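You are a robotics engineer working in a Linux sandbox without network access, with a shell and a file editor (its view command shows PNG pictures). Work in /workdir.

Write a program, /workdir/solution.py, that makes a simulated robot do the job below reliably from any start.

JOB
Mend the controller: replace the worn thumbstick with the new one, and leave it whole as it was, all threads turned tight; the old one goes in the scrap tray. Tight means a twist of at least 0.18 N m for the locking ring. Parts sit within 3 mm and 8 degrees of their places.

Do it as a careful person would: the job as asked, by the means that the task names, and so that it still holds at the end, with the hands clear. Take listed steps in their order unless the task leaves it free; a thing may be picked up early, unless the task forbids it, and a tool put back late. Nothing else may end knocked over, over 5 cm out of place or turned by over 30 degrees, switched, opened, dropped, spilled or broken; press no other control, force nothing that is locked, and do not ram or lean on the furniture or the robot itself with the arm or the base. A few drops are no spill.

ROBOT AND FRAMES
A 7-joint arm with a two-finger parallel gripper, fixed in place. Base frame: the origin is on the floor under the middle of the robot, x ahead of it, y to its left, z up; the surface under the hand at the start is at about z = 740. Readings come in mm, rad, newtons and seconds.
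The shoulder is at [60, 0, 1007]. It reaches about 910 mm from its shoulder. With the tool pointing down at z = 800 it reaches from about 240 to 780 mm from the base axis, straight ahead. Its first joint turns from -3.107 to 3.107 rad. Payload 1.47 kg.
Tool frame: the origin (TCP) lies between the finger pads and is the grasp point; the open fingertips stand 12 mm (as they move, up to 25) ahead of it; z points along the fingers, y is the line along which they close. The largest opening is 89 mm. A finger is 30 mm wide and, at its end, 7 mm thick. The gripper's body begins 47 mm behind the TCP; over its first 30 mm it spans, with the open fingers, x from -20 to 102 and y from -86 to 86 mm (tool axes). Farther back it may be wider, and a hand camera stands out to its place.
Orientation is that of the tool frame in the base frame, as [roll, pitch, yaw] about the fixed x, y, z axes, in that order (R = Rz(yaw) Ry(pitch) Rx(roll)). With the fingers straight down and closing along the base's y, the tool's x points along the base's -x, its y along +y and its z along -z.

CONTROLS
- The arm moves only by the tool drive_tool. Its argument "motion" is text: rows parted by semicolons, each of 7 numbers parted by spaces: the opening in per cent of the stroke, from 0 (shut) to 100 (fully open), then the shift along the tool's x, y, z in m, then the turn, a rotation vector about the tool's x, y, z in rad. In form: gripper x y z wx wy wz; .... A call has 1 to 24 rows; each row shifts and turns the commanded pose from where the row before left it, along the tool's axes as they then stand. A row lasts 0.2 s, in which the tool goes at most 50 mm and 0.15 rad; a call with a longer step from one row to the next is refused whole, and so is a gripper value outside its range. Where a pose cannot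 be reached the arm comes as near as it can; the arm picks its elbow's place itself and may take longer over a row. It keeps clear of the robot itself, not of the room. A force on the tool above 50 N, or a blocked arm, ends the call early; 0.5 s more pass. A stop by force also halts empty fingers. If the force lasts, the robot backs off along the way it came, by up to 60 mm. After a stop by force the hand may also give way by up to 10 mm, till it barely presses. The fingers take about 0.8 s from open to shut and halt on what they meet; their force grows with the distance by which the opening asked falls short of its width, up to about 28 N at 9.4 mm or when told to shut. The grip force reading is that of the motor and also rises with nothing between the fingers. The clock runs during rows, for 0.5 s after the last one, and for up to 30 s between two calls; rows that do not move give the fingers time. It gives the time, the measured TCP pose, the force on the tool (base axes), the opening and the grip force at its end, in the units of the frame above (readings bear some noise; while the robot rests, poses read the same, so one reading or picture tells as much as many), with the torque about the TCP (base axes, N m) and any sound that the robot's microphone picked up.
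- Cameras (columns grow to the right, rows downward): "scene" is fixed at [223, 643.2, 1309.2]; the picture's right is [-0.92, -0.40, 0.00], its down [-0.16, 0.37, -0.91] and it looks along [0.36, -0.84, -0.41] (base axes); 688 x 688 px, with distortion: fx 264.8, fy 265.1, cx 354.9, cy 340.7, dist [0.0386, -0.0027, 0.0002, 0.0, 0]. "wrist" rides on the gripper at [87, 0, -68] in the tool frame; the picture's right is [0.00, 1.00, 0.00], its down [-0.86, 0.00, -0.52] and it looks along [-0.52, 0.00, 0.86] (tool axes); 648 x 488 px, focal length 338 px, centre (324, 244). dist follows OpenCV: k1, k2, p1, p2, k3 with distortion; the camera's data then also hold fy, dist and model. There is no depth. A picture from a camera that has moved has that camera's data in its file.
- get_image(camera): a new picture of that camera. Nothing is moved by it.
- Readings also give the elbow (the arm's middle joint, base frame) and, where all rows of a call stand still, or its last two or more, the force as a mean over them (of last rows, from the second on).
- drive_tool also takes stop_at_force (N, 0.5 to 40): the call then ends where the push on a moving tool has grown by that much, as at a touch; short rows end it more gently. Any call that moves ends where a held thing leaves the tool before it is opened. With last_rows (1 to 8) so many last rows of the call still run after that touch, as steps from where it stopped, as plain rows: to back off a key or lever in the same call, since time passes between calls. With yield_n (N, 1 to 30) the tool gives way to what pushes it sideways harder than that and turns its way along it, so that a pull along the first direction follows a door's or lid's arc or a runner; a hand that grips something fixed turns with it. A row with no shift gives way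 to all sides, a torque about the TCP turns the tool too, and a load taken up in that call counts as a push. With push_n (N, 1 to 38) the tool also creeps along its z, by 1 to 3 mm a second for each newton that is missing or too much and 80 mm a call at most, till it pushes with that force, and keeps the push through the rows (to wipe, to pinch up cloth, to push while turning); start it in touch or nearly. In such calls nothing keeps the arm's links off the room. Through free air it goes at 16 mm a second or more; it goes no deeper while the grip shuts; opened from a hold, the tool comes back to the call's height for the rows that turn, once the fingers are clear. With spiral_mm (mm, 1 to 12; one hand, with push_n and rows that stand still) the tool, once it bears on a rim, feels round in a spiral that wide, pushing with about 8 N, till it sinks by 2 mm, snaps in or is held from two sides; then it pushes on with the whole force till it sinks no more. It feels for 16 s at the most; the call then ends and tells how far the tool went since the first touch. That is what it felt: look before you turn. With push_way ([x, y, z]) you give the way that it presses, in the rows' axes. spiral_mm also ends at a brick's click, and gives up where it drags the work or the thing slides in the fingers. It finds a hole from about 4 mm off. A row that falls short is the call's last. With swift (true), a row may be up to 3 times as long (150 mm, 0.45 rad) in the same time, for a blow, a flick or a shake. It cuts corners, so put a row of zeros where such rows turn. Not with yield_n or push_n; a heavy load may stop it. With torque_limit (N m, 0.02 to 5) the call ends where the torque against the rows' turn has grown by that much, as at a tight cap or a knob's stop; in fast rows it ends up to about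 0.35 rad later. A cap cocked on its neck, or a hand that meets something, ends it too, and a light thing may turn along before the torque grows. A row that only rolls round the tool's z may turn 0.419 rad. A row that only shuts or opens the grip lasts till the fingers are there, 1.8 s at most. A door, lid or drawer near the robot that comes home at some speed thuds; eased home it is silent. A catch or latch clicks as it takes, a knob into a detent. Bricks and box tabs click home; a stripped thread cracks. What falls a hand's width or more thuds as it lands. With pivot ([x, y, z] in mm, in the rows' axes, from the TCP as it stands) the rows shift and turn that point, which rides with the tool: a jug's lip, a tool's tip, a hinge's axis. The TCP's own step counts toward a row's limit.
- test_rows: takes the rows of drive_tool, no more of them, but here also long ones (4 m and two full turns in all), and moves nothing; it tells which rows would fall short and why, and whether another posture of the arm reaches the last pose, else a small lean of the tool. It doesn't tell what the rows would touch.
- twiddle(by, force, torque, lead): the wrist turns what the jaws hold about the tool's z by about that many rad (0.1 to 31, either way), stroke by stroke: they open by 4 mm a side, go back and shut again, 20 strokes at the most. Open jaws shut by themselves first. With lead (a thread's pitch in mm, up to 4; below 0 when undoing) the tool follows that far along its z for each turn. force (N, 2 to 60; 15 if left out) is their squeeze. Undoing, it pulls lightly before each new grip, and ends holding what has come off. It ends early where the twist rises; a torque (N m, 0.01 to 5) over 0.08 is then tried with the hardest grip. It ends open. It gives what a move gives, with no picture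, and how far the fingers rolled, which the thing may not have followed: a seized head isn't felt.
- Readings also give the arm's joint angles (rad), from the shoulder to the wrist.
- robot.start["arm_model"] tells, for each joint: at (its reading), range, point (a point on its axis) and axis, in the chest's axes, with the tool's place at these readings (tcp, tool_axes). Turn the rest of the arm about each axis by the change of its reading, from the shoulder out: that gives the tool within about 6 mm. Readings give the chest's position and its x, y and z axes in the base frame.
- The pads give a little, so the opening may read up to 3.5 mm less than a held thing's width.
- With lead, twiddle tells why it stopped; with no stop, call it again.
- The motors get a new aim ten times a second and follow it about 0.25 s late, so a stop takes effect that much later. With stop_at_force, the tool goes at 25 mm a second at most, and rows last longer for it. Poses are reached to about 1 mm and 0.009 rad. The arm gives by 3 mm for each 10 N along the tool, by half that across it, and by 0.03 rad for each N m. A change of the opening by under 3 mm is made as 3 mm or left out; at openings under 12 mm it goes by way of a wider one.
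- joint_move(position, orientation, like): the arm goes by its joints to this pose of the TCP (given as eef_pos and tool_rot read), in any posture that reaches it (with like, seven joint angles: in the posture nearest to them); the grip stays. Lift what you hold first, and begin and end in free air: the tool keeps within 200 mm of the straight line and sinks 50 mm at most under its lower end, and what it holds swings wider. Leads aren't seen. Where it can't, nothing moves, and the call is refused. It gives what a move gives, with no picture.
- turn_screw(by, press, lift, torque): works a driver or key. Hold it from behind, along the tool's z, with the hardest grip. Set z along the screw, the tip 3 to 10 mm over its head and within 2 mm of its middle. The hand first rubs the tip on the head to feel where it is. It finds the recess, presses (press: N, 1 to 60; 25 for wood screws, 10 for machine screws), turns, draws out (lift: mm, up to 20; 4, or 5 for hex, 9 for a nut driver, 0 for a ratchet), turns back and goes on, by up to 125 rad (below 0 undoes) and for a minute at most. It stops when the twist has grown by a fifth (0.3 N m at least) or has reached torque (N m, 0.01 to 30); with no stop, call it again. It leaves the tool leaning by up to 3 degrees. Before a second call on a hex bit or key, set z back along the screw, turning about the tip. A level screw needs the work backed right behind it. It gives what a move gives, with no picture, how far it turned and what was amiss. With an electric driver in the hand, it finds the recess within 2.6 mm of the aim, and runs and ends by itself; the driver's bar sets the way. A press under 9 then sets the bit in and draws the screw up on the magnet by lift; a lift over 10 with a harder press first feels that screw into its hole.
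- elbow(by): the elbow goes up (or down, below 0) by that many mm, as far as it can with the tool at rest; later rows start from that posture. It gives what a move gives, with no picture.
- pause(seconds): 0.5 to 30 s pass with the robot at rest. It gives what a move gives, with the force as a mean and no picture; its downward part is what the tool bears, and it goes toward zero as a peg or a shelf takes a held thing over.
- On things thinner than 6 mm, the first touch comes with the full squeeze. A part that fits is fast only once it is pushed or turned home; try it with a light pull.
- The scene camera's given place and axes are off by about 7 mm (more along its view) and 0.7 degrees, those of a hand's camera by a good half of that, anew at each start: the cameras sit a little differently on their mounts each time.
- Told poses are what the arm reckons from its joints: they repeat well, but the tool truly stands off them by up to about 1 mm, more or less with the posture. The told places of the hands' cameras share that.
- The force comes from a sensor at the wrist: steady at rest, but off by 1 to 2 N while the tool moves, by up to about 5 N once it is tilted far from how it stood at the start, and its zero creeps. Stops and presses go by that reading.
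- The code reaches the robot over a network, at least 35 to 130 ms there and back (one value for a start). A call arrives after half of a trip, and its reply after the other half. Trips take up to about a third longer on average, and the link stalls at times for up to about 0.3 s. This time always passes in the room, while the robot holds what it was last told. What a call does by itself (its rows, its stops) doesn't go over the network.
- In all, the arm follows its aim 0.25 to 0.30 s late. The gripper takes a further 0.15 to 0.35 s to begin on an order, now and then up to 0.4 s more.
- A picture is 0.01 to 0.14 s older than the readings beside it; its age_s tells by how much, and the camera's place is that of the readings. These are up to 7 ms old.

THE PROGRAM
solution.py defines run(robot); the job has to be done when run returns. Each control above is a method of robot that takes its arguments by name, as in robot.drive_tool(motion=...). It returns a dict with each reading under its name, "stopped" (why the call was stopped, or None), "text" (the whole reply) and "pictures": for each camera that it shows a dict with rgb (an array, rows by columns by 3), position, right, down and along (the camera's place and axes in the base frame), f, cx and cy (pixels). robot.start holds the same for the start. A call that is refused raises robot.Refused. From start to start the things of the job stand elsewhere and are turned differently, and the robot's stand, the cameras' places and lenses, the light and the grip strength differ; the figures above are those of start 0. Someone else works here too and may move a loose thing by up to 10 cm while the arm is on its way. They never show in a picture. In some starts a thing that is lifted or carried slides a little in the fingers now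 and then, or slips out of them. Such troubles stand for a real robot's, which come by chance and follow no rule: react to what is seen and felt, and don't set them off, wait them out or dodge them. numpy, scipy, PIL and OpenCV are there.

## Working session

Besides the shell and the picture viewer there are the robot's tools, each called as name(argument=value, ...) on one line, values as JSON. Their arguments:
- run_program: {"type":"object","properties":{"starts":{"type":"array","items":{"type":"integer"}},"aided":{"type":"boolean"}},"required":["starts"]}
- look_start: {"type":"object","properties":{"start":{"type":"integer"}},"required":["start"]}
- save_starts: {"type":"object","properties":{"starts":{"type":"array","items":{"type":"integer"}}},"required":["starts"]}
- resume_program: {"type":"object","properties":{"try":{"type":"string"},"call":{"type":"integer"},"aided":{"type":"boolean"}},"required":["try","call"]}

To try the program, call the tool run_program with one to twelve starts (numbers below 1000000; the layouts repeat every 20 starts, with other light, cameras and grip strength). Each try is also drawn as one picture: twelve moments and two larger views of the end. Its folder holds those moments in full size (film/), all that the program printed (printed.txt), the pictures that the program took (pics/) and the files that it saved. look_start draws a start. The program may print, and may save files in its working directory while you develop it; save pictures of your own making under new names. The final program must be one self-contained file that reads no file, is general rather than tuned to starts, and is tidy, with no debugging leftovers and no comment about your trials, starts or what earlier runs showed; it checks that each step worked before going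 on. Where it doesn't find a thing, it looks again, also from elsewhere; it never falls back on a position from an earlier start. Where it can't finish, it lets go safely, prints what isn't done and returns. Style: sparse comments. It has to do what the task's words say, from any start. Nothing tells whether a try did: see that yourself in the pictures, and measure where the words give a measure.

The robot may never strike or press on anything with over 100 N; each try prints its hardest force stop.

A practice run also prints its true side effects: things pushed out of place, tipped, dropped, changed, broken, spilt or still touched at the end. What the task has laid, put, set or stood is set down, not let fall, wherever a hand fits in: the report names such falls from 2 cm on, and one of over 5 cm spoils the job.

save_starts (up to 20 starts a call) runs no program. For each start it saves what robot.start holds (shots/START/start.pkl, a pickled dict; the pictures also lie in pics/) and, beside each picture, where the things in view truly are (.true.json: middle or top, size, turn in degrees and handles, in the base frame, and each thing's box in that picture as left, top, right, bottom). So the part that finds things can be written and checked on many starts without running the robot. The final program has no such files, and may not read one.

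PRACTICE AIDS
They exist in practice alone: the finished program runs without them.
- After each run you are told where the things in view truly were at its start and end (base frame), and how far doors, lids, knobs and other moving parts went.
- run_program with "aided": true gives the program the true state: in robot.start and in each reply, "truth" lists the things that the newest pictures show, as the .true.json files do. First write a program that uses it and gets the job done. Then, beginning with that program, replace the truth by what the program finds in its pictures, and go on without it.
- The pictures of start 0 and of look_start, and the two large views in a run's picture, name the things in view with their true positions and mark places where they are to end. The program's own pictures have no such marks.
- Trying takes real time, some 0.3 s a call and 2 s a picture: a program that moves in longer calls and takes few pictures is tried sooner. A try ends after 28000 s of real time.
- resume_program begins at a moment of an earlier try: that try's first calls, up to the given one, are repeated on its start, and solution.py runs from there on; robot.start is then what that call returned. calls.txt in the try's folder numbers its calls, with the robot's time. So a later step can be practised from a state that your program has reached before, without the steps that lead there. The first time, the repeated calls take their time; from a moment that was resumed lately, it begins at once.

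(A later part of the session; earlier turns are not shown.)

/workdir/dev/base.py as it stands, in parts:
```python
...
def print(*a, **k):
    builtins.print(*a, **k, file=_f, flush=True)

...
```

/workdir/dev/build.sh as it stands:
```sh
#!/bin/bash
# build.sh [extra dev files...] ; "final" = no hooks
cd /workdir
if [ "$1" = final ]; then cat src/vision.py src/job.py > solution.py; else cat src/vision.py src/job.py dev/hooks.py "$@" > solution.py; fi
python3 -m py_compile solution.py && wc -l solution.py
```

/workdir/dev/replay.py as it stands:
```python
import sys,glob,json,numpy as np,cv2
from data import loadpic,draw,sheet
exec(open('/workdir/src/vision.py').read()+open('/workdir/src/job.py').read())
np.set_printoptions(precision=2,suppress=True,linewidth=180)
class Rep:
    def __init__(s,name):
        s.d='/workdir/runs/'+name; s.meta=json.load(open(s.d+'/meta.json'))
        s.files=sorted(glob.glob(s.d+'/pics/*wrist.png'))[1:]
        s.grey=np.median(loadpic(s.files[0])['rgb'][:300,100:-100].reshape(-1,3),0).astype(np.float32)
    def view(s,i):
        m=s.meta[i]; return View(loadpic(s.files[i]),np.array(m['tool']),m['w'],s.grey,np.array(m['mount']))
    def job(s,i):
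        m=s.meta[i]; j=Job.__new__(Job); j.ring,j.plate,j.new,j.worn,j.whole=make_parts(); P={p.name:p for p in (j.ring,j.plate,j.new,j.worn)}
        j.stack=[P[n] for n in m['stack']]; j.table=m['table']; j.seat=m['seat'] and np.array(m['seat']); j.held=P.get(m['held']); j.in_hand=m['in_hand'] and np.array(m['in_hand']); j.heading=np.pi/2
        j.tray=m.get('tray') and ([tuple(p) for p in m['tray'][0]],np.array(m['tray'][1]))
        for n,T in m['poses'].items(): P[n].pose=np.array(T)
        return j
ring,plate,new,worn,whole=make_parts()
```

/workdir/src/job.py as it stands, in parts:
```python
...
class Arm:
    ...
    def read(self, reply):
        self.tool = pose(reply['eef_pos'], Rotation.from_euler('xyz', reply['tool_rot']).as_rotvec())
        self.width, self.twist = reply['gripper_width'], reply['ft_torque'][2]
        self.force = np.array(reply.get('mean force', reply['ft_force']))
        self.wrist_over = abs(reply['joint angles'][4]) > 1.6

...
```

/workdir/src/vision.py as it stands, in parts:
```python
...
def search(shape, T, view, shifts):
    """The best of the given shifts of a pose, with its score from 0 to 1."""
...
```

```bash
cd /workdir/dev; export OMP_NUM_THREADS=1 OPENBLAS_NUM_THREADS=1; sed -i 's/^SEED, DROPS = .*/SEED, DROPS = 4, 3/; s/^CHANCE = .*/CHANCE = {"locking ring": 0.2, "face plate": 0.3, "worn thumbstick": 0.7, "new thumbstick": 0.5}/' x_drop.py; sed -i "s/^_wrapm('reach_down'.*/_wrapm('reach_down', lambda s, t: round(distance(s.arm.tool, t), 1))/" hooks.py; ./build.sh dev/x_drop.py
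```

```text
1291 solution.py
```

run_program(starts=[0,9,10,11,12,14,15,16,18,19,3,6], aided=true)

```text
start 0: the program ran to its end; ended at 813 s after 432 calls; force stops 0; side effects: hc stick worn was dropped, not set down; picture: runs/034_start0/film.png
truly, at the start (base frame, mm): new thumbstick middle [528.0, 260.0, 759.0], turned -98.0 degrees; face plate middle [625.0, 150.0, 784.0], turned -90.0 degrees; locking ring middle [625.0, 150.0, 777.0], turned -90.0 degrees; worn thumbstick middle [630.0, 150.0, 785.0], turned -90.0 degrees; scrap tray top [625.0, -70.0, 744.0], turned -90.0 degrees; scrap tray middle [625.0, -70.0, 752.0], turned -90.0 degrees
truly, at the end (base frame, mm): new thumbstick middle [631.0, 149.0, 785.0], turned -2.0 degrees; face plate middle [626.0, 150.0, 784.0], turned -91.0 degrees; locking ring middle [626.0, 149.0, 777.0], turned -50.0 degrees; worn thumbstick middle [608.0, -38.0, 753.0], turned -175.0 degrees; scrap tray top [626.0, -71.0, 744.0], turned -88.0 degrees; scrap tray middle [626.0, -71.0, 752.0], turned -88.0 degrees; controller body middle [588.0, 151.0, 763.0], turned -92.0 degrees; leaflet middle [861.0, 92.0, 873.0], turned -96.0 degrees; spares tray middle [528.0, 260.0, 746.0], turned -104.0 degrees
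The controller is mended.

start 9: the program ran to its end; ended at 441 s after 264 calls; force stops 0; side effects: none; picture: runs/034_start9/film.png
truly, at the start (base frame, mm): new thumbstick middle [569.0, 348.0, 759.0], turned -57.0 degrees; face plate middle [625.0, 100.0, 784.0], turned -90.0 degrees; locking ring middle [625.0, 100.0, 777.0], turned -90.0 degrees; worn thumbstick middle [630.0, 100.0, 785.0], turned -90.0 degrees; scrap tray top [625.0, -120.0, 744.0], turned -90.0 degrees; controller body middle [587.0, 100.0, 763.0], turned -90.0 degrees
truly, at the end (base frame, mm): new thumbstick middle [630.0, 99.0, 785.0], turned -92.0 degrees; face plate middle [625.0, 99.0, 784.0], turned -93.0 degrees; locking ring middle [625.0, 99.0, 777.0], turned -48.0 degrees; worn thumbstick middle [624.0, -122.0, 759.0], turned -89.0 degrees; scrap tray top [625.0, -120.0, 744.0], turned -90.0 degrees; scrap tray middle [625.0, -120.0, 752.0], turned -90.0 degrees; controller body middle [587.0, 100.0, 763.0], turned -92.0 degrees; leaflet middle [796.0, 77.0, 873.0], turned -93.0 degrees
The controller is mended.

start 10: the program ran to its end; ended at 516 s after 294 calls; force stops 0; side effects: none; picture: runs/034_start10/film.png
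truly, at the start (base frame, mm): new thumbstick middle [617.0, 335.0, 759.0], turned -74.0 degrees; face plate middle [625.0, 100.0, 784.0], turned -90.0 degrees; locking ring middle [625.0, 100.0, 777.0], turned -90.0 degrees; worn thumbstick middle [630.0, 100.0, 785.0], turned -90.0 degrees; scrap tray top [625.0, -120.0, 744.0], turned -90.0 degrees; spares tray middle [617.0, 335.0, 746.0], turned -80.0 degrees
truly, at the end (base frame, mm): new thumbstick middle [631.0, 99.0, 785.0], turned -92.0 degrees; face plate middle [626.0, 100.0, 784.0], turned -92.0 degrees; locking ring middle [626.0, 99.0, 777.0], turned -52.0 degrees; worn thumbstick middle [626.0, -122.0, 753.0], turned 90.0 degrees; scrap tray top [626.0, -119.0, 744.0], turned -90.0 degrees; scrap tray middle [626.0, -119.0, 752.0], turned -90.0 degrees; controller body middle [588.0, 101.0, 763.0], turned -92.0 degrees
The controller is mended.

start 11: the program ran to its end; ended at 594 s after 354 calls; force stops 0; side effects: none; picture: runs/034_start11/film.png
truly, at the start (base frame, mm): new thumbstick middle [667.0, 364.0, 759.0], turned -121.0 degrees; face plate middle [725.0, 200.0, 784.0], turned -90.0 degrees; locking ring middle [725.0, 200.0, 777.0], turned -90.0 degrees; worn thumbstick middle [730.0, 200.0, 785.0], turned -90.0 degrees; scrap tray top [725.0, -20.0, 744.0], turned -90.0 degrees; controller body middle [687.0, 200.0, 763.0], turned -90.0 degrees; spares tray middle [667.0, 364.0, 746.0], turned -127.0 degrees
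truly, at the end (base frame, mm): new thumbstick middle [730.0, 199.0, 785.0], turned -92.0 degrees; face plate middle [725.0, 199.0, 784.0], turned -92.0 degrees; locking ring middle [725.0, 199.0, 777.0], turned -54.0 degrees; worn thumbstick middle [728.0, -23.0, 753.0], turned -90.0 degrees; scrap tray top [729.0, -19.0, 744.0], turned -90.0 degrees; scrap tray middle [729.0, -19.0, 752.0], turned -90.0 degrees; controller body middle [687.0, 201.0, 763.0], turned -92.0 degrees
The controller is mended.

start 12: the program ran to its end; ended at 517 s after 288 calls; force stops 0; side effects: none; picture: runs/034_start12/film.png
truly, at the start (base frame, mm): new thumbstick middle [733.0, 445.0, 759.0], turned -55.0 degrees; face plate middle [675.0, 200.0, 784.0], turned -90.0 degrees; locking ring middle [675.0, 200.0, 777.0], turned -90.0 degrees; worn thumbstick middle [680.0, 200.0, 785.0], turned -90.0 degrees; scrap tray top [675.0, -20.0, 744.0], turned -90.0 degrees; controller body middle [637.0, 200.0, 763.0], turned -90.0 degrees; scrap tray middle [675.0, -20.0, 752.0], turned -90.0 degrees
truly, at the end (base frame, mm): new thumbstick middle [680.0, 199.0, 785.0], turned 88.0 degrees; face plate middle [675.0, 199.0, 784.0], turned -92.0 degrees; locking ring middle [675.0, 199.0, 777.0], turned -50.0 degrees; worn thumbstick middle [676.0, -22.0, 759.0], turned -89.0 degrees; scrap tray top [675.0, -20.0, 744.0], turned -90.0 degrees; scrap tray middle [675.0, -20.0, 752.0], turned -90.0 degrees; controller body middle [637.0, 201.0, 763.0], turned -92.0 degrees
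The controller is mended.

start 14: the program ran to its end; ended at 462 s after 266 calls; force stops 0; side effects: none; picture: runs/034_start14/film.png
truly, at the start (base frame, mm): new thumbstick middle [670.0, 332.0, 759.0], turned -78.0 degrees; face plate middle [675.0, 200.0, 784.0], turned -90.0 degrees; locking ring middle [675.0, 200.0, 777.0], turned -90.0 degrees; worn thumbstick middle [680.0, 200.0, 785.0], turned -90.0 degrees; scrap tray top [675.0, -20.0, 744.0], turned -90.0 degrees; scrap tray middle [675.0, -20.0, 752.0], turned -90.0 degrees; controller body middle [637.0, 200.0, 763.0], turned -90.0 degrees
truly, at the end (base frame, mm): new thumbstick middle [681.0, 199.0, 785.0], turned -92.0 degrees; face plate middle [676.0, 199.0, 784.0], turned -92.0 degrees; locking ring middle [675.0, 200.0, 777.0], turned -51.0 degrees; worn thumbstick middle [674.0, -23.0, 759.0], turned -90.0 degrees; scrap tray top [675.0, -20.0, 744.0], turned -90.0 degrees; scrap tray middle [675.0, -20.0, 752.0], turned -90.0 degrees; controller body middle [638.0, 201.0, 763.0], turned -92.0 degrees
The controller is mended.

start 15: the program ran to its end; ended at 503 s after 273 calls; force stops 0; side effects: none; picture: runs/034_start15/film.png
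truly, at the start (base frame, mm): new thumbstick middle [525.0, 412.0, 759.0], turned -80.0 degrees; face plate middle [625.0, 200.0, 784.0], turned -90.0 degrees; locking ring middle [625.0, 200.0, 777.0], turned -90.0 degrees; worn thumbstick middle [630.0, 200.0, 785.0], turned -90.0 degrees; scrap tray top [625.0, -20.0, 744.0], turned -90.0 degrees; scrap tray middle [625.0, -20.0, 752.0], turned -90.0 degrees
truly, at the end (base frame, mm): new thumbstick middle [631.0, 199.0, 785.0], turned -92.0 degrees; face plate middle [626.0, 200.0, 784.0], turned -92.0 degrees; locking ring middle [625.0, 199.0, 777.0], turned -45.0 degrees; worn thumbstick middle [624.0, -25.0, 753.0], turned 3.0 degrees; scrap tray top [625.0, -21.0, 744.0], turned -90.0 degrees; scrap tray middle [625.0, -21.0, 752.0], turned -90.0 degrees; controller body middle [587.0, 201.0, 763.0], turned -92.0 degrees
The controller is mended.

start 16: the program ran to its end; ended at 238 s after 105 calls; force stops 0; side effects: none; picture: runs/034_start16/film.png
truly, at the start (base frame, mm): new thumbstick middle [654.0, 386.0, 759.0], turned -74.0 degrees; face plate middle [625.0, 200.0, 784.0], turned -90.0 degrees; locking ring middle [625.0, 200.0, 777.0], turned -90.0 degrees; worn thumbstick middle [630.0, 200.0, 785.0], turned -90.0 degrees; scrap tray top [625.0, -20.0, 744.0], turned -90.0 degrees; controller body middle [587.0, 200.0, 763.0], turned -90.0 degrees; spares tray middle [654.0, 386.0, 746.0], turned -80.0 degrees
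truly, at the end (base frame, mm): new thumbstick middle [654.0, 386.0, 759.0], turned -74.0 degrees; face plate middle [624.0, 201.0, 784.0], turned -92.0 degrees; locking ring middle [624.0, 201.0, 781.0], turned 33.0 degrees; worn thumbstick middle [629.0, 201.0, 785.0], turned -89.0 degrees; scrap tray top [625.0, -20.0, 744.0], turned -90.0 degrees; controller body middle [586.0, 200.0, 763.0], turned -88.0 degrees; scrap tray middle [625.0, -20.0, 752.0], turned -90.0 degrees; spares tray middle [654.0, 386.0, 746.0], turned -80.0 degrees
Stopped: the locking ring does not come off. Not done: unscrew the locking ring; take off the face plate; take out the worn thumbstick; fit the new thumbstick; put the face plate back; screw the locking ring tight; leave the worn thumbstick in the scrap tray.

start 18: the program ran to its end; ended at 583 s after 324 calls; force stops 0; side effects: none; picture: runs/034_start18/film.png
truly, at the start (base frame, mm): new thumbstick middle [653.0, 331.0, 759.0], turned -46.0 degrees; face plate middle [625.0, 200.0, 784.0], turned -90.0 degrees; locking ring middle [625.0, 200.0, 777.0], turned -90.0 degrees; worn thumbstick middle [630.0, 200.0, 785.0], turned -90.0 degrees; scrap tray top [625.0, -20.0, 744.0], turned -90.0 degrees; scrap tray middle [625.0, -20.0, 752.0], turned -90.0 degrees; controller body middle [587.0, 200.0, 763.0], turned -90.0 degrees
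truly, at the end (base frame, mm): new thumbstick middle [629.0, 199.0, 785.0], turned 88.0 degrees; face plate middle [624.0, 199.0, 784.0], turned -93.0 degrees; locking ring middle [624.0, 199.0, 777.0], turned 14.0 degrees; worn thumbstick middle [625.0, -22.0, 759.0], turned -84.0 degrees; scrap tray top [625.0, -20.0, 744.0], turned -90.0 degrees; scrap tray middle [625.0, -20.0, 752.0], turned -90.0 degrees; controller body middle [586.0, 201.0, 763.0], turned -92.0 degrees; leaflet middle [846.0, 184.0, 873.0], turned -93.0 degrees
The controller is mended.

start 19: the program ran to its end; ended at 682 s after 333 calls; force stops 0; side effects: none; picture: runs/034_start19/film.png
truly, at the start (base frame, mm): new thumbstick middle [676.0, 446.0, 759.0], turned -104.0 degrees; face plate middle [725.0, 200.0, 784.0], turned -90.0 degrees; locking ring middle [725.0, 200.0, 777.0], turned -90.0 degrees; worn thumbstick middle [730.0, 200.0, 785.0], turned -90.0 degrees; scrap tray top [725.0, -20.0, 744.0], turned -90.0 degrees
truly, at the end (base frame, mm): new thumbstick middle [730.0, 199.0, 785.0], turned -92.0 degrees; face plate middle [725.0, 199.0, 784.0], turned -92.0 degrees; locking ring middle [725.0, 199.0, 777.0], turned -49.0 degrees; worn thumbstick middle [724.0, -23.0, 759.0], turned -88.0 degrees; scrap tray top [725.0, -20.0, 744.0], turned -90.0 degrees; scrap tray middle [725.0, -20.0, 752.0], turned -90.0 degrees; controller body middle [687.0, 201.0, 763.0], turned -92.0 degrees
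The controller is mended.

start 3: the program ran to its end; ended at 433 s after 244 calls; force stops 0; side effects: none; picture: runs/034_start3/film.png
truly, at the start (base frame, mm): new thumbstick middle [561.0, 423.0, 759.0], turned -117.0 degrees; face plate middle [625.0, 200.0, 784.0], turned -90.0 degrees; locking ring middle [625.0, 200.0, 777.0], turned -90.0 degrees; worn thumbstick middle [630.0, 200.0, 785.0], turned -90.0 degrees; scrap tray top [625.0, -20.0, 744.0], turned -90.0 degrees; controller body middle [587.0, 200.0, 763.0], turned -90.0 degrees; spares tray middle [561.0, 423.0, 746.0], turned -123.0 degrees; scrap tray middle [625.0, -20.0, 752.0], turned -90.0 degrees; leaflet middle [815.0, 169.0, 873.0], turned -92.0 degrees
truly, at the end (base frame, mm): new thumbstick middle [630.0, 199.0, 785.0], turned -92.0 degrees; face plate middle [625.0, 199.0, 784.0], turned -90.0 degrees; locking ring middle [626.0, 200.0, 777.0], turned -50.0 degrees; worn thumbstick middle [626.0, -21.0, 759.0], turned -90.0 degrees; scrap tray top [625.0, -20.0, 744.0], turned -90.0 degrees; scrap tray middle [625.0, -20.0, 752.0], turned -90.0 degrees; controller body middle [588.0, 201.0, 763.0], turned -92.0 degrees; leaflet middle [815.0, 169.0, 873.0], turned -92.0 degrees
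The controller is mended.

start 6: the program ran to its end; ended at 600 s after 312 calls; force stops 0; side effects: none; picture: runs/034_start6/film.png
truly, at the start (base frame, mm): new thumbstick middle [606.0, 436.0, 759.0], turned -118.0 degrees; face plate middle [625.0, 200.0, 784.0], turned -90.0 degrees; locking ring middle [625.0, 200.0, 777.0], turned -90.0 degrees; worn thumbstick middle [630.0, 200.0, 785.0], turned -90.0 degrees; scrap tray top [625.0, -20.0, 744.0], turned -90.0 degrees; controller body middle [587.0, 200.0, 763.0], turned -90.0 degrees
truly, at the end (base frame, mm): new thumbstick middle [630.0, 200.0, 785.0], turned -92.0 degrees; face plate middle [624.0, 199.0, 784.0], turned -93.0 degrees; locking ring middle [625.0, 199.0, 777.0], turned -51.0 degrees; worn thumbstick middle [624.0, -23.0, 759.0], turned -89.0 degrees; scrap tray top [625.0, -20.0, 744.0], turned -90.0 degrees; scrap tray middle [625.0, -20.0, 752.0], turned -90.0 degrees; controller body middle [587.0, 201.0, 763.0], turned -92.0 degrees
The controller is mended.
```

```bash
cd /workdir; sed -n '/^UNSCREW/,$p' runs/034_start16/log.txt | sed -n '20,62p' | sed 's/array//g; s/ q \[.*\]//' | tr -s ' ' | cut -c1-165
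```

```text
 #40 t83 [624.2, 199.6, 798.8] [-3.137, -0.003, 2.805] e [ 0.3 0.3 -0.1] F [-0.5, 0.8, -0.3] T [-0.08, -0.06, 0.0] w 56.3 
 #41 t85 [624.2, 199.6, 798.7] [-3.137, -0.003, 2.805] e [ 0.3 0.3 -0.2] F [-0.4, 0.53, -0.37] T [-0.08, -0.06, -0.02] w 67.5 
 #42 t88 [624.4, 199.0, 798.2] [-3.14, 0.0, 0.712] e [ 0.5 -0.3 -0.1] F [-0.3, 0.0, -0.6] T [0.0, -0.04, -0.02] w 67.5 
 #43 t90 [624.3, 199.2, 798.3] [-3.14, 0.0, 0.714] e [ 0.4 -0.1 0. ] F [-0.54, -0.07, -0.27] T [-0.01, -0.05, -0.02] w 55.7 
 #44 t94 [624.2, 199.7, 798.7] [-3.138, -0.002, 2.806] e [ 0.3 0.4 -0.2] F [-0.6, 0.6, 0.3] T [-0.03, -0.09, -0.03] w 55.7 
 #45 t95 [624.2, 199.6, 798.6] [-3.138, -0.002, 2.806] e [ 0.3 0.3 -0.3] F [-0.49, 0.46, 0.07] T [-0.06, -0.05, -0.02] w 67.8 
 #46 t99 [624.0, 199.9, 798.5] [-3.138, 0.0, 0.708] e [0.1 0.6 0.2] F [-0.6, 0.0, -0.2] T [0.01, -0.08, -0.01] w 67.8 
 #47 t101 [624.0, 199.8, 798.6] [-3.14, 0.0, 0.71] e [0.1 0.5 0.3] F [-0.42, 0.02, -0.22] T [-0.02, -0.07, -0.01] w 56.3 
 #48 t105 [624.3, 199.9, 799.2] [-3.138, -0.002, 2.81] e [0.4 0.6 0.3] F [-0.6, 0.9, -0.1] T [-0.05, -0.06, -0.02] w 56.3 
 #49 t106 [624.3, 199.8, 799.1] [-3.136, -0.002, 2.81] e [0.4 0.5 0.2] F [-0.55, 0.46, -0.13] T [-0.06, -0.08, -0.02] w 67.5 
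 #50 t110 [624.1, 198.6, 798.8] [-3.14, 0.0, 0.714] e [ 0.2 -0.7 0.5] F [0.1, 0.0, 0.2] T [-0.01, 0.01, -0.02] w 67.5 
 #51 t112 [623.8, 199.7, 798.6] [-3.14, 0.0, 0.714] e [-0.1 0.4 0.3] F [-0.06, 0.42, 0.12] T [-0.1, -0.01, 0.0] w 56.3 
 #52 t115 [624.3, 199.4, 798.8] [-3.142, 0.002, 2.81] e [ 0.4 0.1 -0.1] F [-0.8, 0.2, -0.1] T [-0.04, -0.11, -0.01] w 56.3 
 hold locking ring [] (([ 0.4, -0. , -0.6]), 'ERR [-0. -0.5 0.1] yaw 0.0 tilt 0.0/0')
 #53 t118 [623.8, 199.4, 803.8] [-3.141, 0.002, 2.808] e [-0.1 0.1 -0.1] F [-0.15, 0.03, -0.53] T [-0.04, -0.04, -0.01] w 56.3 
 #54 t119 [623.8, 199.3, 798.8] [-3.14, 0.0, 2.808] e [-0.1 -0. -0.1] F [-0.2, 0.1, 0.0] T [-0.05, -0.01, -0.02] w 56.3 
 #55 t120 [623.8, 199.3, 798.7] [-3.14, 0.0, 2.808] e [-0.1 -0. -0.2] F [-0.29, 0.06, -0.18] T [-0.01, -0.05, -0.02] w 67.8 
 #56 t124 [623.9, 199.9, 798.5] [-3.141, 0.002, 0.709] e [-0. 0.6 0.2] F [-0.4, -0.1, 0.1] T [0.0, -0.04, -0.02] w 67.5 
 #57 t126 [623.9, 199.5, 798.5] [-3.141, 0.004, 0.709] e [-0. 0.2 0.2] F [-0.75, 0.03, 0.05] T [-0.03, -0.1, -0.01] w 55.7 
 #58 t130 [624.1, 200.8, 799.5] [-3.14, 0.0, 2.796] e [0.2 1.5 0.6] F [1.7, 2.8, -0.3] T [0.07, -0.12, -0.59] w 56.0 
 hold locking ring [] (([-0.3, 0. , 0.1]), 'ERR [ 0.4 -0.3 -0.9] yaw 0.0 tilt 0.0/1')
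 #59 t132 [623.1, 201.5, 803.4] [3.142, -0.001, 2.806] e [-0.8 2.2 -0.5] F [0.86, 3.27, -1.63] T [0.12, -0.18, -0.26] w 56.0 
 #60 t133 [624.1, 201.0, 800.2] [3.142, -0.002, 2.801] e [0.2 1.7 1.3] F [0.6, 2.8, 1.8] T [0.06, -0.04, -0.36] w 56.0 
 #61 t135 [623.9, 199.3, 799.0] [3.142, -0.002, 2.811] e [-0. -0. 0.1] F [0.15, 1.26, 0.53] T [-0.1, -0.05, 0.0] w 68.5 
 #62 t138 [624.0, 199.3, 798.6] [-3.14, 0.003, 0.71] e [ 0.1 -0. 0.3] F [0.1, 0.2, -0.1] T [-0.04, 0.01, -0.01] w 68.5 
 #63 t140 [623.9, 199.4, 798.5] [-3.14, 0.003, 0.71] e [-0. 0.1 0.2] F [-0.18, 0.4, -0.45] T [-0.06, -0.04, -0.01] w 56.0 
 #64 t144 [624.2, 200.8, 799.7] [3.141, -0.005, 2.793] e [0.3 1.5 0.8] F [1.5, 2.8, -0.1] T [0.04, -0.21, -0.59] w 56.0 
 hold locking ring [] (([-0.3, -0. , 0.3]), 'ERR [ 0.4 -0.3 -0.9] yaw 0.0 tilt 0.0/1')
 #65 t146 [623.1, 201.8, 803.2] [3.14, 0.002, 2.806] e [-0.8 2.5 -0.7] F [0.62, 3.34, -1.59] T [0.1, -0.23, -0.29] w 56.0 
 #66 t148 [624.1, 201.2, 800.8] [3.14, -0.001, 2.801] e [0.2 1.9 1.9] F [0.3, 3.3, 1.8] T [0.0, -0.04, -0.39] w 56.0 
 #67 t149 [623.8, 199.7, 798.7] [3.14, 0.0, 2.81] e [-0.1 0.4 -0.2] F [-0.51, 0.88, 0.25] T [-0.04, -0.08, -0.02] w 68.5 
 #68 t153 [624.0, 200.2, 798.2] [-3.142, 0.003, 0.716] e [ 0.1 0.9 -0.1] F [-0.2, -0.7, -0.1] T [0.09, -0.03, -0.02] w 68.5 
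 #69 t154 [623.6, 199.6, 797.9] [-3.14, 0.005, 0.714] e [-0.3 0.3 -0.4] F [-0.79, -0.31, -0.16] T [0.05, -0.09, 0.0] w 56.0 
 #70 t158 [624.2, 200.9, 799.0] [-3.14, -0.004, 2.794] e [0.3 1.6 0.1] F [1.8, 2.5, -0.1] T [0.1, -0.07, -0.57] w 56.0 
 hold locking ring [] (([-0.3, 0. , -0.4]), 'ERR [ 0.4 -1.2 -0.9] yaw 0.0 tilt 0.0/0')
 #71 t160 [623.4, 201.7, 803.3] [-3.142, -0.005, 2.805] e [-0.5 2.4 -0.6] F [0.57, 3.45, -1.52] T [0.04, -0.21, -0.28] w 56.0 
 #72 t162 [623.9, 201.2, 800.7] [-3.142, -0.005, 2.803] e [-0. 1.9 1.8] F [0.2, 2.4, 1.7] T [0.12, -0.09, -0.33] w 56.0 
 #73 t163 [623.7, 199.3, 798.8] [-3.14, 0.0, 2.806] e [-0.2 -0. -0.1] F [-0.5, 0.86, 0.77] T [0.0, -0.09, -0.02] w 68.5 
 #74 t167 [623.5, 199.8, 798.6] [-3.14, 0.0, 0.709] e [-0.4 0.5 0.3] F [-0.8, 0.5, 0.0] T [-0.08, -0.1, 0.0] w 68.5 
 #75 t169 [623.8, 199.6, 799.0] [-3.138, -0.002, 0.711] e [-0.1 0.3 0.7] F [-0.79, 0.17, 0.87] T [-0.03, -0.03, 0.0] w 56.0 
 #76 t172 [624.3, 200.7, 799.4] [3.14, -0.003, 2.794] e [0.4 1.4 0.5] F [1.9, 3.1, 0.0] T [0.01, -0.14, -0.6] w 56.0 
 hold locking ring [] (([-0.2, -0. , 0. ]), 'ERR [ 0.4 -0.3 -0.9] yaw 0.0 tilt 0.0/1')
 #77 t175 [623.3, 201.4, 803.8] [3.138, -0.005, 2.806] e [-0.6 2.1 -0.1] F [0.83, 3.31, -1.97] T [0.12, -0.11, -0.29] w 56.0 
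```

```bash
cd /workdir; python3 - <<'E'
import glob,re,numpy as np
out=[]
for d in sorted(glob.glob('runs/0[23]*_start*')):
    try: L=open(d+'/log.txt').read().split('\n')
    except Exception: continue
    try: i=L.index('UNSCREW')
    except ValueError: continue
    F=lambda l: float(re.search(r' F \[[^,]+, [^,]+, ([^\]]+)\]',l).group(1))
    res=[]
    for k in range(i+1,len(L)):
        if L[k].startswith('  hold'):
            if L[k+1].startswith('   #') and L[k-3].startswith('   #'): res.append(round(F(L[k-3])-F(L[k+1]),2))
        elif not L[k].startswith('   #'): break
    out.append((d[5:],res))
print([ (d,r) for d,r in out if len(r)!=1])
print(np.sort([r[0] for d,r in out if len(r)==1]))
E
```

```text
[('020_start1', []), ('020_start12', []), ('020_start17', []), ('020_start19', []), ('020_start2', []), ('020_start25', []), ('020_start3', []), ('020_start4', []), ('020_start6', []), ('020_start7', []), ('020_start8', []), ('020_start9', []), ('022_start0', []), ('022_start1', []), ('022_start10', []), ('022_start11', []), ('022_start2', []), ('022_start3', []), ('022_start4', []), ('022_start5', []), ('022_start6', []), ('022_start7', []), ('022_start8', []), ('022_start9', []), ('034_start16', [0.73, 1.73, 1.49, 1.42, 1.97, 1.25, 1.81, 1.26, 1.75])]
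[-0.32 -0.28 -0.21 -0.13 -0.12 -0.11 -0.11 -0.09 -0.09 -0.07 -0.07 -0.06
 -0.05 -0.05 -0.05 -0.04 -0.01  0.    0.02  0.03  0.06  0.06  0.06  0.07
  0.1   0.1   0.11  0.11  0.11  0.13  0.13  0.13  0.15  0.15  0.17  0.17
  0.18  0.18  0.19  0.19  0.2   0.21  0.22  0.23  0.23  0.27  0.27  0.28
  0.31  0.34  0.36  0.44  0.45  0.46  0.48  0.5   0.6   0.63  0.64]
```

```bash
cd /workdir/dev; export OMP_NUM_THREADS=1 OPENBLAS_NUM_THREADS=1; python3 mkresume.py 034_start16 8 'arm = s.arm; sw = STROKE[1] - STROKE[0]
def pz(t=1.0):
    r = s.robot.pause(seconds=t); return r.get("mean force", r["ft_force"])[2]
def st():
    s.look(); t = _T["locking ring"]; return t["centre"], t["yaw"], t["tilt"]
_b.print("noise", [pz(0.5) for _ in range(6)], [pz(2) for _ in range(6)], st())
def test(tag):
    tool = arm.aim; a = pz(); arm.go(moved(tool, 5 * Z), step=1.5); b = pz(); r = st(); arm.go(tool, step=1.5); _b.print(tag, "before", a, "lifted", b, r, "twist", arm.twist)
tool, f, t = s.take_ring(STROKE[1]); test("plain pull")
tool, f, t = s.take_ring(STROKE[0]); _b.print(arm.go(tool @ pose(-Z * 0.67, -Z * sw), turn=0.09, torque_limit=0.15), np.degrees(heading_of(arm.tool) - heading_of(tool)), arm.twist, st()); test("after undo")
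tool, f, t = s.take_ring(STROKE[1]); _b.print("in", arm.go(tool @ pose(Z * 1.0, Z * sw), turn=0.09, torque_limit=0.15), st()); test("after in")
for k in range(2):
    tool, f, t = s.take_ring(STROKE[0]); _b.print("out", arm.go(tool @ pose(-Z * 0.67, -Z * sw), turn=0.09, torque_limit=0.15), np.degrees(heading_of(arm.tool) - heading_of(tool)), arm.twist, st()); test("after out")
'; ./build.sh dev/x_res.py
```

```text
1284 solution.pyTraceback (most recent call last):
  File "/workdir/dev/mkresume.py", line 4, in <module>
    R=Rep(sys.argv[1]); m=R.meta[int(sys.argv[2])]
                          ~~~~~~^^^^^^^^^^^^^^^^^^
IndexError: list index out of range
```

resume_program(try="034_start16", call=55, aided=true)

```text
start 16: the program ran to its end; ended at 156 s after 29 calls; force stops 0; side effects: hc shell was pushed out of place; picture: runs/035_start16/film.png
truly, at the start (base frame, mm): new thumbstick middle [654.0, 386.0, 759.0], turned -74.0 degrees; face plate middle [625.0, 200.0, 784.0], turned -90.0 degrees; locking ring middle [625.0, 200.0, 777.0], turned -90.0 degrees; worn thumbstick middle [630.0, 200.0, 785.0], turned -90.0 degrees; scrap tray top [625.0, -20.0, 744.0], turned -90.0 degrees; controller body middle [587.0, 200.0, 763.0], turned -90.0 degrees; spares tray middle [654.0, 386.0, 746.0], turned -80.0 degrees
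truly, at the end (base frame, mm): new thumbstick middle [654.0, 386.0, 759.0], turned -74.0 degrees; face plate middle [577.0, 17.0, 801.0], turned -87.0 degrees; locking ring middle [577.0, 17.0, 798.0], turned 34.0 degrees; worn thumbstick middle [581.0, 17.0, 803.0], turned -88.0 degrees; scrap tray top [626.0, -20.0, 744.0], turned -91.0 degrees; controller body middle [545.0, 15.0, 772.0], turned -88.0 degrees; scrap tray middle [626.0, -20.0, 752.0], turned -91.0 degrees
False
end [573.6  16.9 856.4] [-0.8  0.2 -0.2] 70.1 ([577.0, 17.0, 798.0], 14)
The controller is mended.
```

```bash
cd /workdir/dev; export OMP_NUM_THREADS=1 OPENBLAS_NUM_THREADS=1; python3 mkresume.py 034_start16 7 'arm = s.arm; sw = STROKE[1] - STROKE[0]
def pz(t=1.0):
    r = s.robot.pause(seconds=t); return r.get("mean force", r["ft_force"])[2]
def st():
    s.look(); t = _T["locking ring"]; return t["centre"], t["yaw"], t["tilt"]
_b.print("noise", [pz(0.5) for _ in range(6)], [pz(2) for _ in range(6)], st())
def test(tag):
    tool = arm.aim; a = pz(); arm.go(moved(tool, 5 * Z), step=1.5); b = pz(); r = st(); arm.go(tool, step=1.5); _b.print(tag, "before", a, "lifted", b, r, "twist", arm.twist)
tool, f, t = s.take_ring(STROKE[1]); test("plain pull")
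tool, f, t = s.take_ring(STROKE[0]); _b.print(arm.go(tool @ pose(-Z * 0.67, -Z * sw), turn=0.09, torque_limit=0.15), np.degrees(heading_of(arm.tool) - heading_of(tool)), arm.twist, st()); test("after undo")
tool, f, t = s.take_ring(STROKE[1]); _b.print("in", arm.go(tool @ pose(Z * 1.0, Z * sw), turn=0.09, torque_limit=0.15), st()); test("after in")
for k in range(2):
    tool, f, t = s.take_ring(STROKE[0]); _b.print("out", arm.go(tool @ pose(-Z * 0.67, -Z * sw), turn=0.09, torque_limit=0.15), np.degrees(heading_of(arm.tool) - heading_of(tool)), arm.twist, st()); test("after out")
' && ./build.sh dev/x_res.py && grep -c 'plain pull' ../solution.py
```

```text
call 21
1297 solution.py
1
```

resume_program(try="034_start16", call=55, aided=true)

```text
start 16: the program ran to its end; ended at 223 s after 64 calls; force stops 0; side effects: none; picture: runs/036_start16/film.png
truly, at the start (base frame, mm): new thumbstick middle [654.0, 386.0, 759.0], turned -74.0 degrees; face plate middle [625.0, 200.0, 784.0], turned -90.0 degrees; locking ring middle [625.0, 200.0, 777.0], turned -90.0 degrees; worn thumbstick middle [630.0, 200.0, 785.0], turned -90.0 degrees; scrap tray top [625.0, -20.0, 744.0], turned -90.0 degrees; controller body middle [587.0, 200.0, 763.0], turned -90.0 degrees; spares tray middle [654.0, 386.0, 746.0], turned -80.0 degrees
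truly, at the end (base frame, mm): new thumbstick middle [654.0, 386.0, 759.0], turned -74.0 degrees; face plate middle [624.0, 201.0, 784.0], turned -89.0 degrees; locking ring middle [624.0, 201.0, 781.0], turned 147.0 degrees; worn thumbstick middle [629.0, 201.0, 785.0], turned -89.0 degrees; scrap tray top [625.0, -20.0, 744.0], turned -90.0 degrees; controller body middle [586.0, 201.0, 763.0], turned -89.0 degrees; scrap tray middle [625.0, -20.0, 752.0], turned -90.0 degrees; spares tray middle [654.0, 386.0, 746.0], turned -80.0 degrees
noise [-0.13, -0.13, -0.14, -0.1, -0.13, -0.13] [-0.12, -0.1, -0.11, -0.08, -0.11, -0.13] ([624.0, 200.0, 781.0], 29.0, 0)
plain pull before -0.09 lifted -1.6 ([624.0, 200.0, 785.0], 30.0, 1) twist -0.01
True 4.519461558813374 -0.02 ([624.0, 201.0, 781.0], 30.0, 0)
after undo before 0.31 lifted -1.55 ([624.0, 202.0, 786.0], 30.0, 0) twist -0.02
in False ([624.0, 200.0, 781.0], -90.0, 0)
after in before 0.81 lifted -0.18 ([623.0, 200.0, 785.0], -90.0, 3) twist -0.03
out False 120.02871436730194 0.02 ([624.0, 202.0, 781.0], 30.0, 0)
after out before -0.04 lifted -0.32 ([623.0, 202.0, 785.0], 30.0, 0) twist 0.0
out False 120.19991202743019 0.0 ([623.0, 203.0, 783.0], 149.0, 1)
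after out before 0.64 lifted -0.03 ([623.0, 203.0, 787.0], 149.0, 1) twist 0.0
The controller is mended.
```

```bash
cd /workdir/dev; export OMP_NUM_THREADS=1 OPENBLAS_NUM_THREADS=1; python3 mkresume.py 034_start16 7 'arm = s.arm; sw = STROKE[1] - STROKE[0]
def pz(t=0.5):
    r = s.robot.pause(seconds=t); return r.get("mean force", r["ft_force"])[2]
def st():
    s.look(); t = _T["locking ring"]; return t["centre"], t["yaw"], t["tilt"], _T["controller body"]["centre"]
def test(tag):
    tool = arm.aim; a = pz(); arm.go(moved(tool, 5 * Z), step=1.5); b = pz(); r = st(); arm.go(tool, step=1.5); _b.print(tag, "before", a, "lifted", b, r)
def turn(sign):
    tool, f, t = s.take_ring(STROKE[sign > 0]); _b.print("in" if sign > 0 else "out", arm.go(tool @ pose(sign * Z * 0.67, sign * Z * sw), turn=0.09, torque_limit=0.15), round(np.degrees(heading_of(arm.tool) - heading_of(tool))), arm.twist, st())
turn(-1); turn(1); test("pull"); turn(-1); test("pull"); turn(-1); test("pull"); turn(1); turn(1); test("pull"); turn(-1); turn(-1); test("pull")
' && ./build.sh dev/x_res.py
```

```text
call 21
1294 solution.py
```

resume_program(try="034_start16", call=55, aided=true)

```text
start 16: the program ran to its end; ended at 120 s after 0 calls; force stops 0; side effects: none; picture: runs/037_start16/film.png
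truly, at the start (base frame, mm): new thumbstick middle [654.0, 386.0, 759.0], turned -74.0 degrees; face plate middle [625.0, 200.0, 784.0], turned -90.0 degrees; locking ring middle [625.0, 200.0, 777.0], turned -90.0 degrees; worn thumbstick middle [630.0, 200.0, 785.0], turned -90.0 degrees; scrap tray top [625.0, -20.0, 744.0], turned -90.0 degrees; controller body middle [587.0, 200.0, 763.0], turned -90.0 degrees; spares tray middle [654.0, 386.0, 746.0], turned -80.0 degrees
truly, at the end (base frame, mm): new thumbstick middle [654.0, 386.0, 759.0], turned -74.0 degrees; face plate middle [624.0, 200.0, 784.0], turned -89.0 degrees; locking ring middle [624.0, 200.0, 781.0], turned 29.0 degrees; worn thumbstick middle [629.0, 200.0, 785.0], turned -90.0 degrees; scrap tray top [625.0, -20.0, 744.0], turned -90.0 degrees; controller body middle [586.0, 199.0, 763.0], turned -89.0 degrees; spares tray middle [654.0, 386.0, 746.0], turned -80.0 degrees; scrap tray middle [625.0, -20.0, 752.0], turned -90.0 degrees; leaflet middle [884.0, 245.0, 873.0], turned -85.0 degrees
EXC ] + 6.6 + tip_ahead(self.ring.width)], self.heading + swing)
  File "solution.py", line 521, in hand
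    return pose(position, heading * Z) @ pose(turn=np.pi * X) @ pose(turn=lean * Y)
                          ~~~~~~~~^~~
ValueError: operands could not be broadcast together with shapes (0,2) (3,)
```

```bash
cd /workdir && ls && ls dev && wc -l src/*.py
```

```text
__pycache__
dev
pics
runs
shots
solution.py
src
start0
tmp
base.py
build.sh
cands.pkl
cands.py
cases.pkl
data.py
dims.pkl
dims.py
e1.py
e10.py
e11.py
e2.py
e3.py
e4.py
e5.py
e6.py
e7.py
e8.py
e9.py
e_tmp.py
ed.py
fallback_023.py
hooks.py
hunt_cases.py
hunt_eval.py
hunts.py
job_v023.py
job_v027.py
kin.py
last.sh
mkresume.py
mont.py
replay.py
story.sh
sum.sh
t1.py
t2.py
t3.py
t4.py
t5.py
t6.py
trouble.py
vision_v023.py
vision_v027.py
x_break.py
x_drop.py
x_res.py
x_show.py
  703 src/job.py
  488 src/vision.py
 1191 total
```

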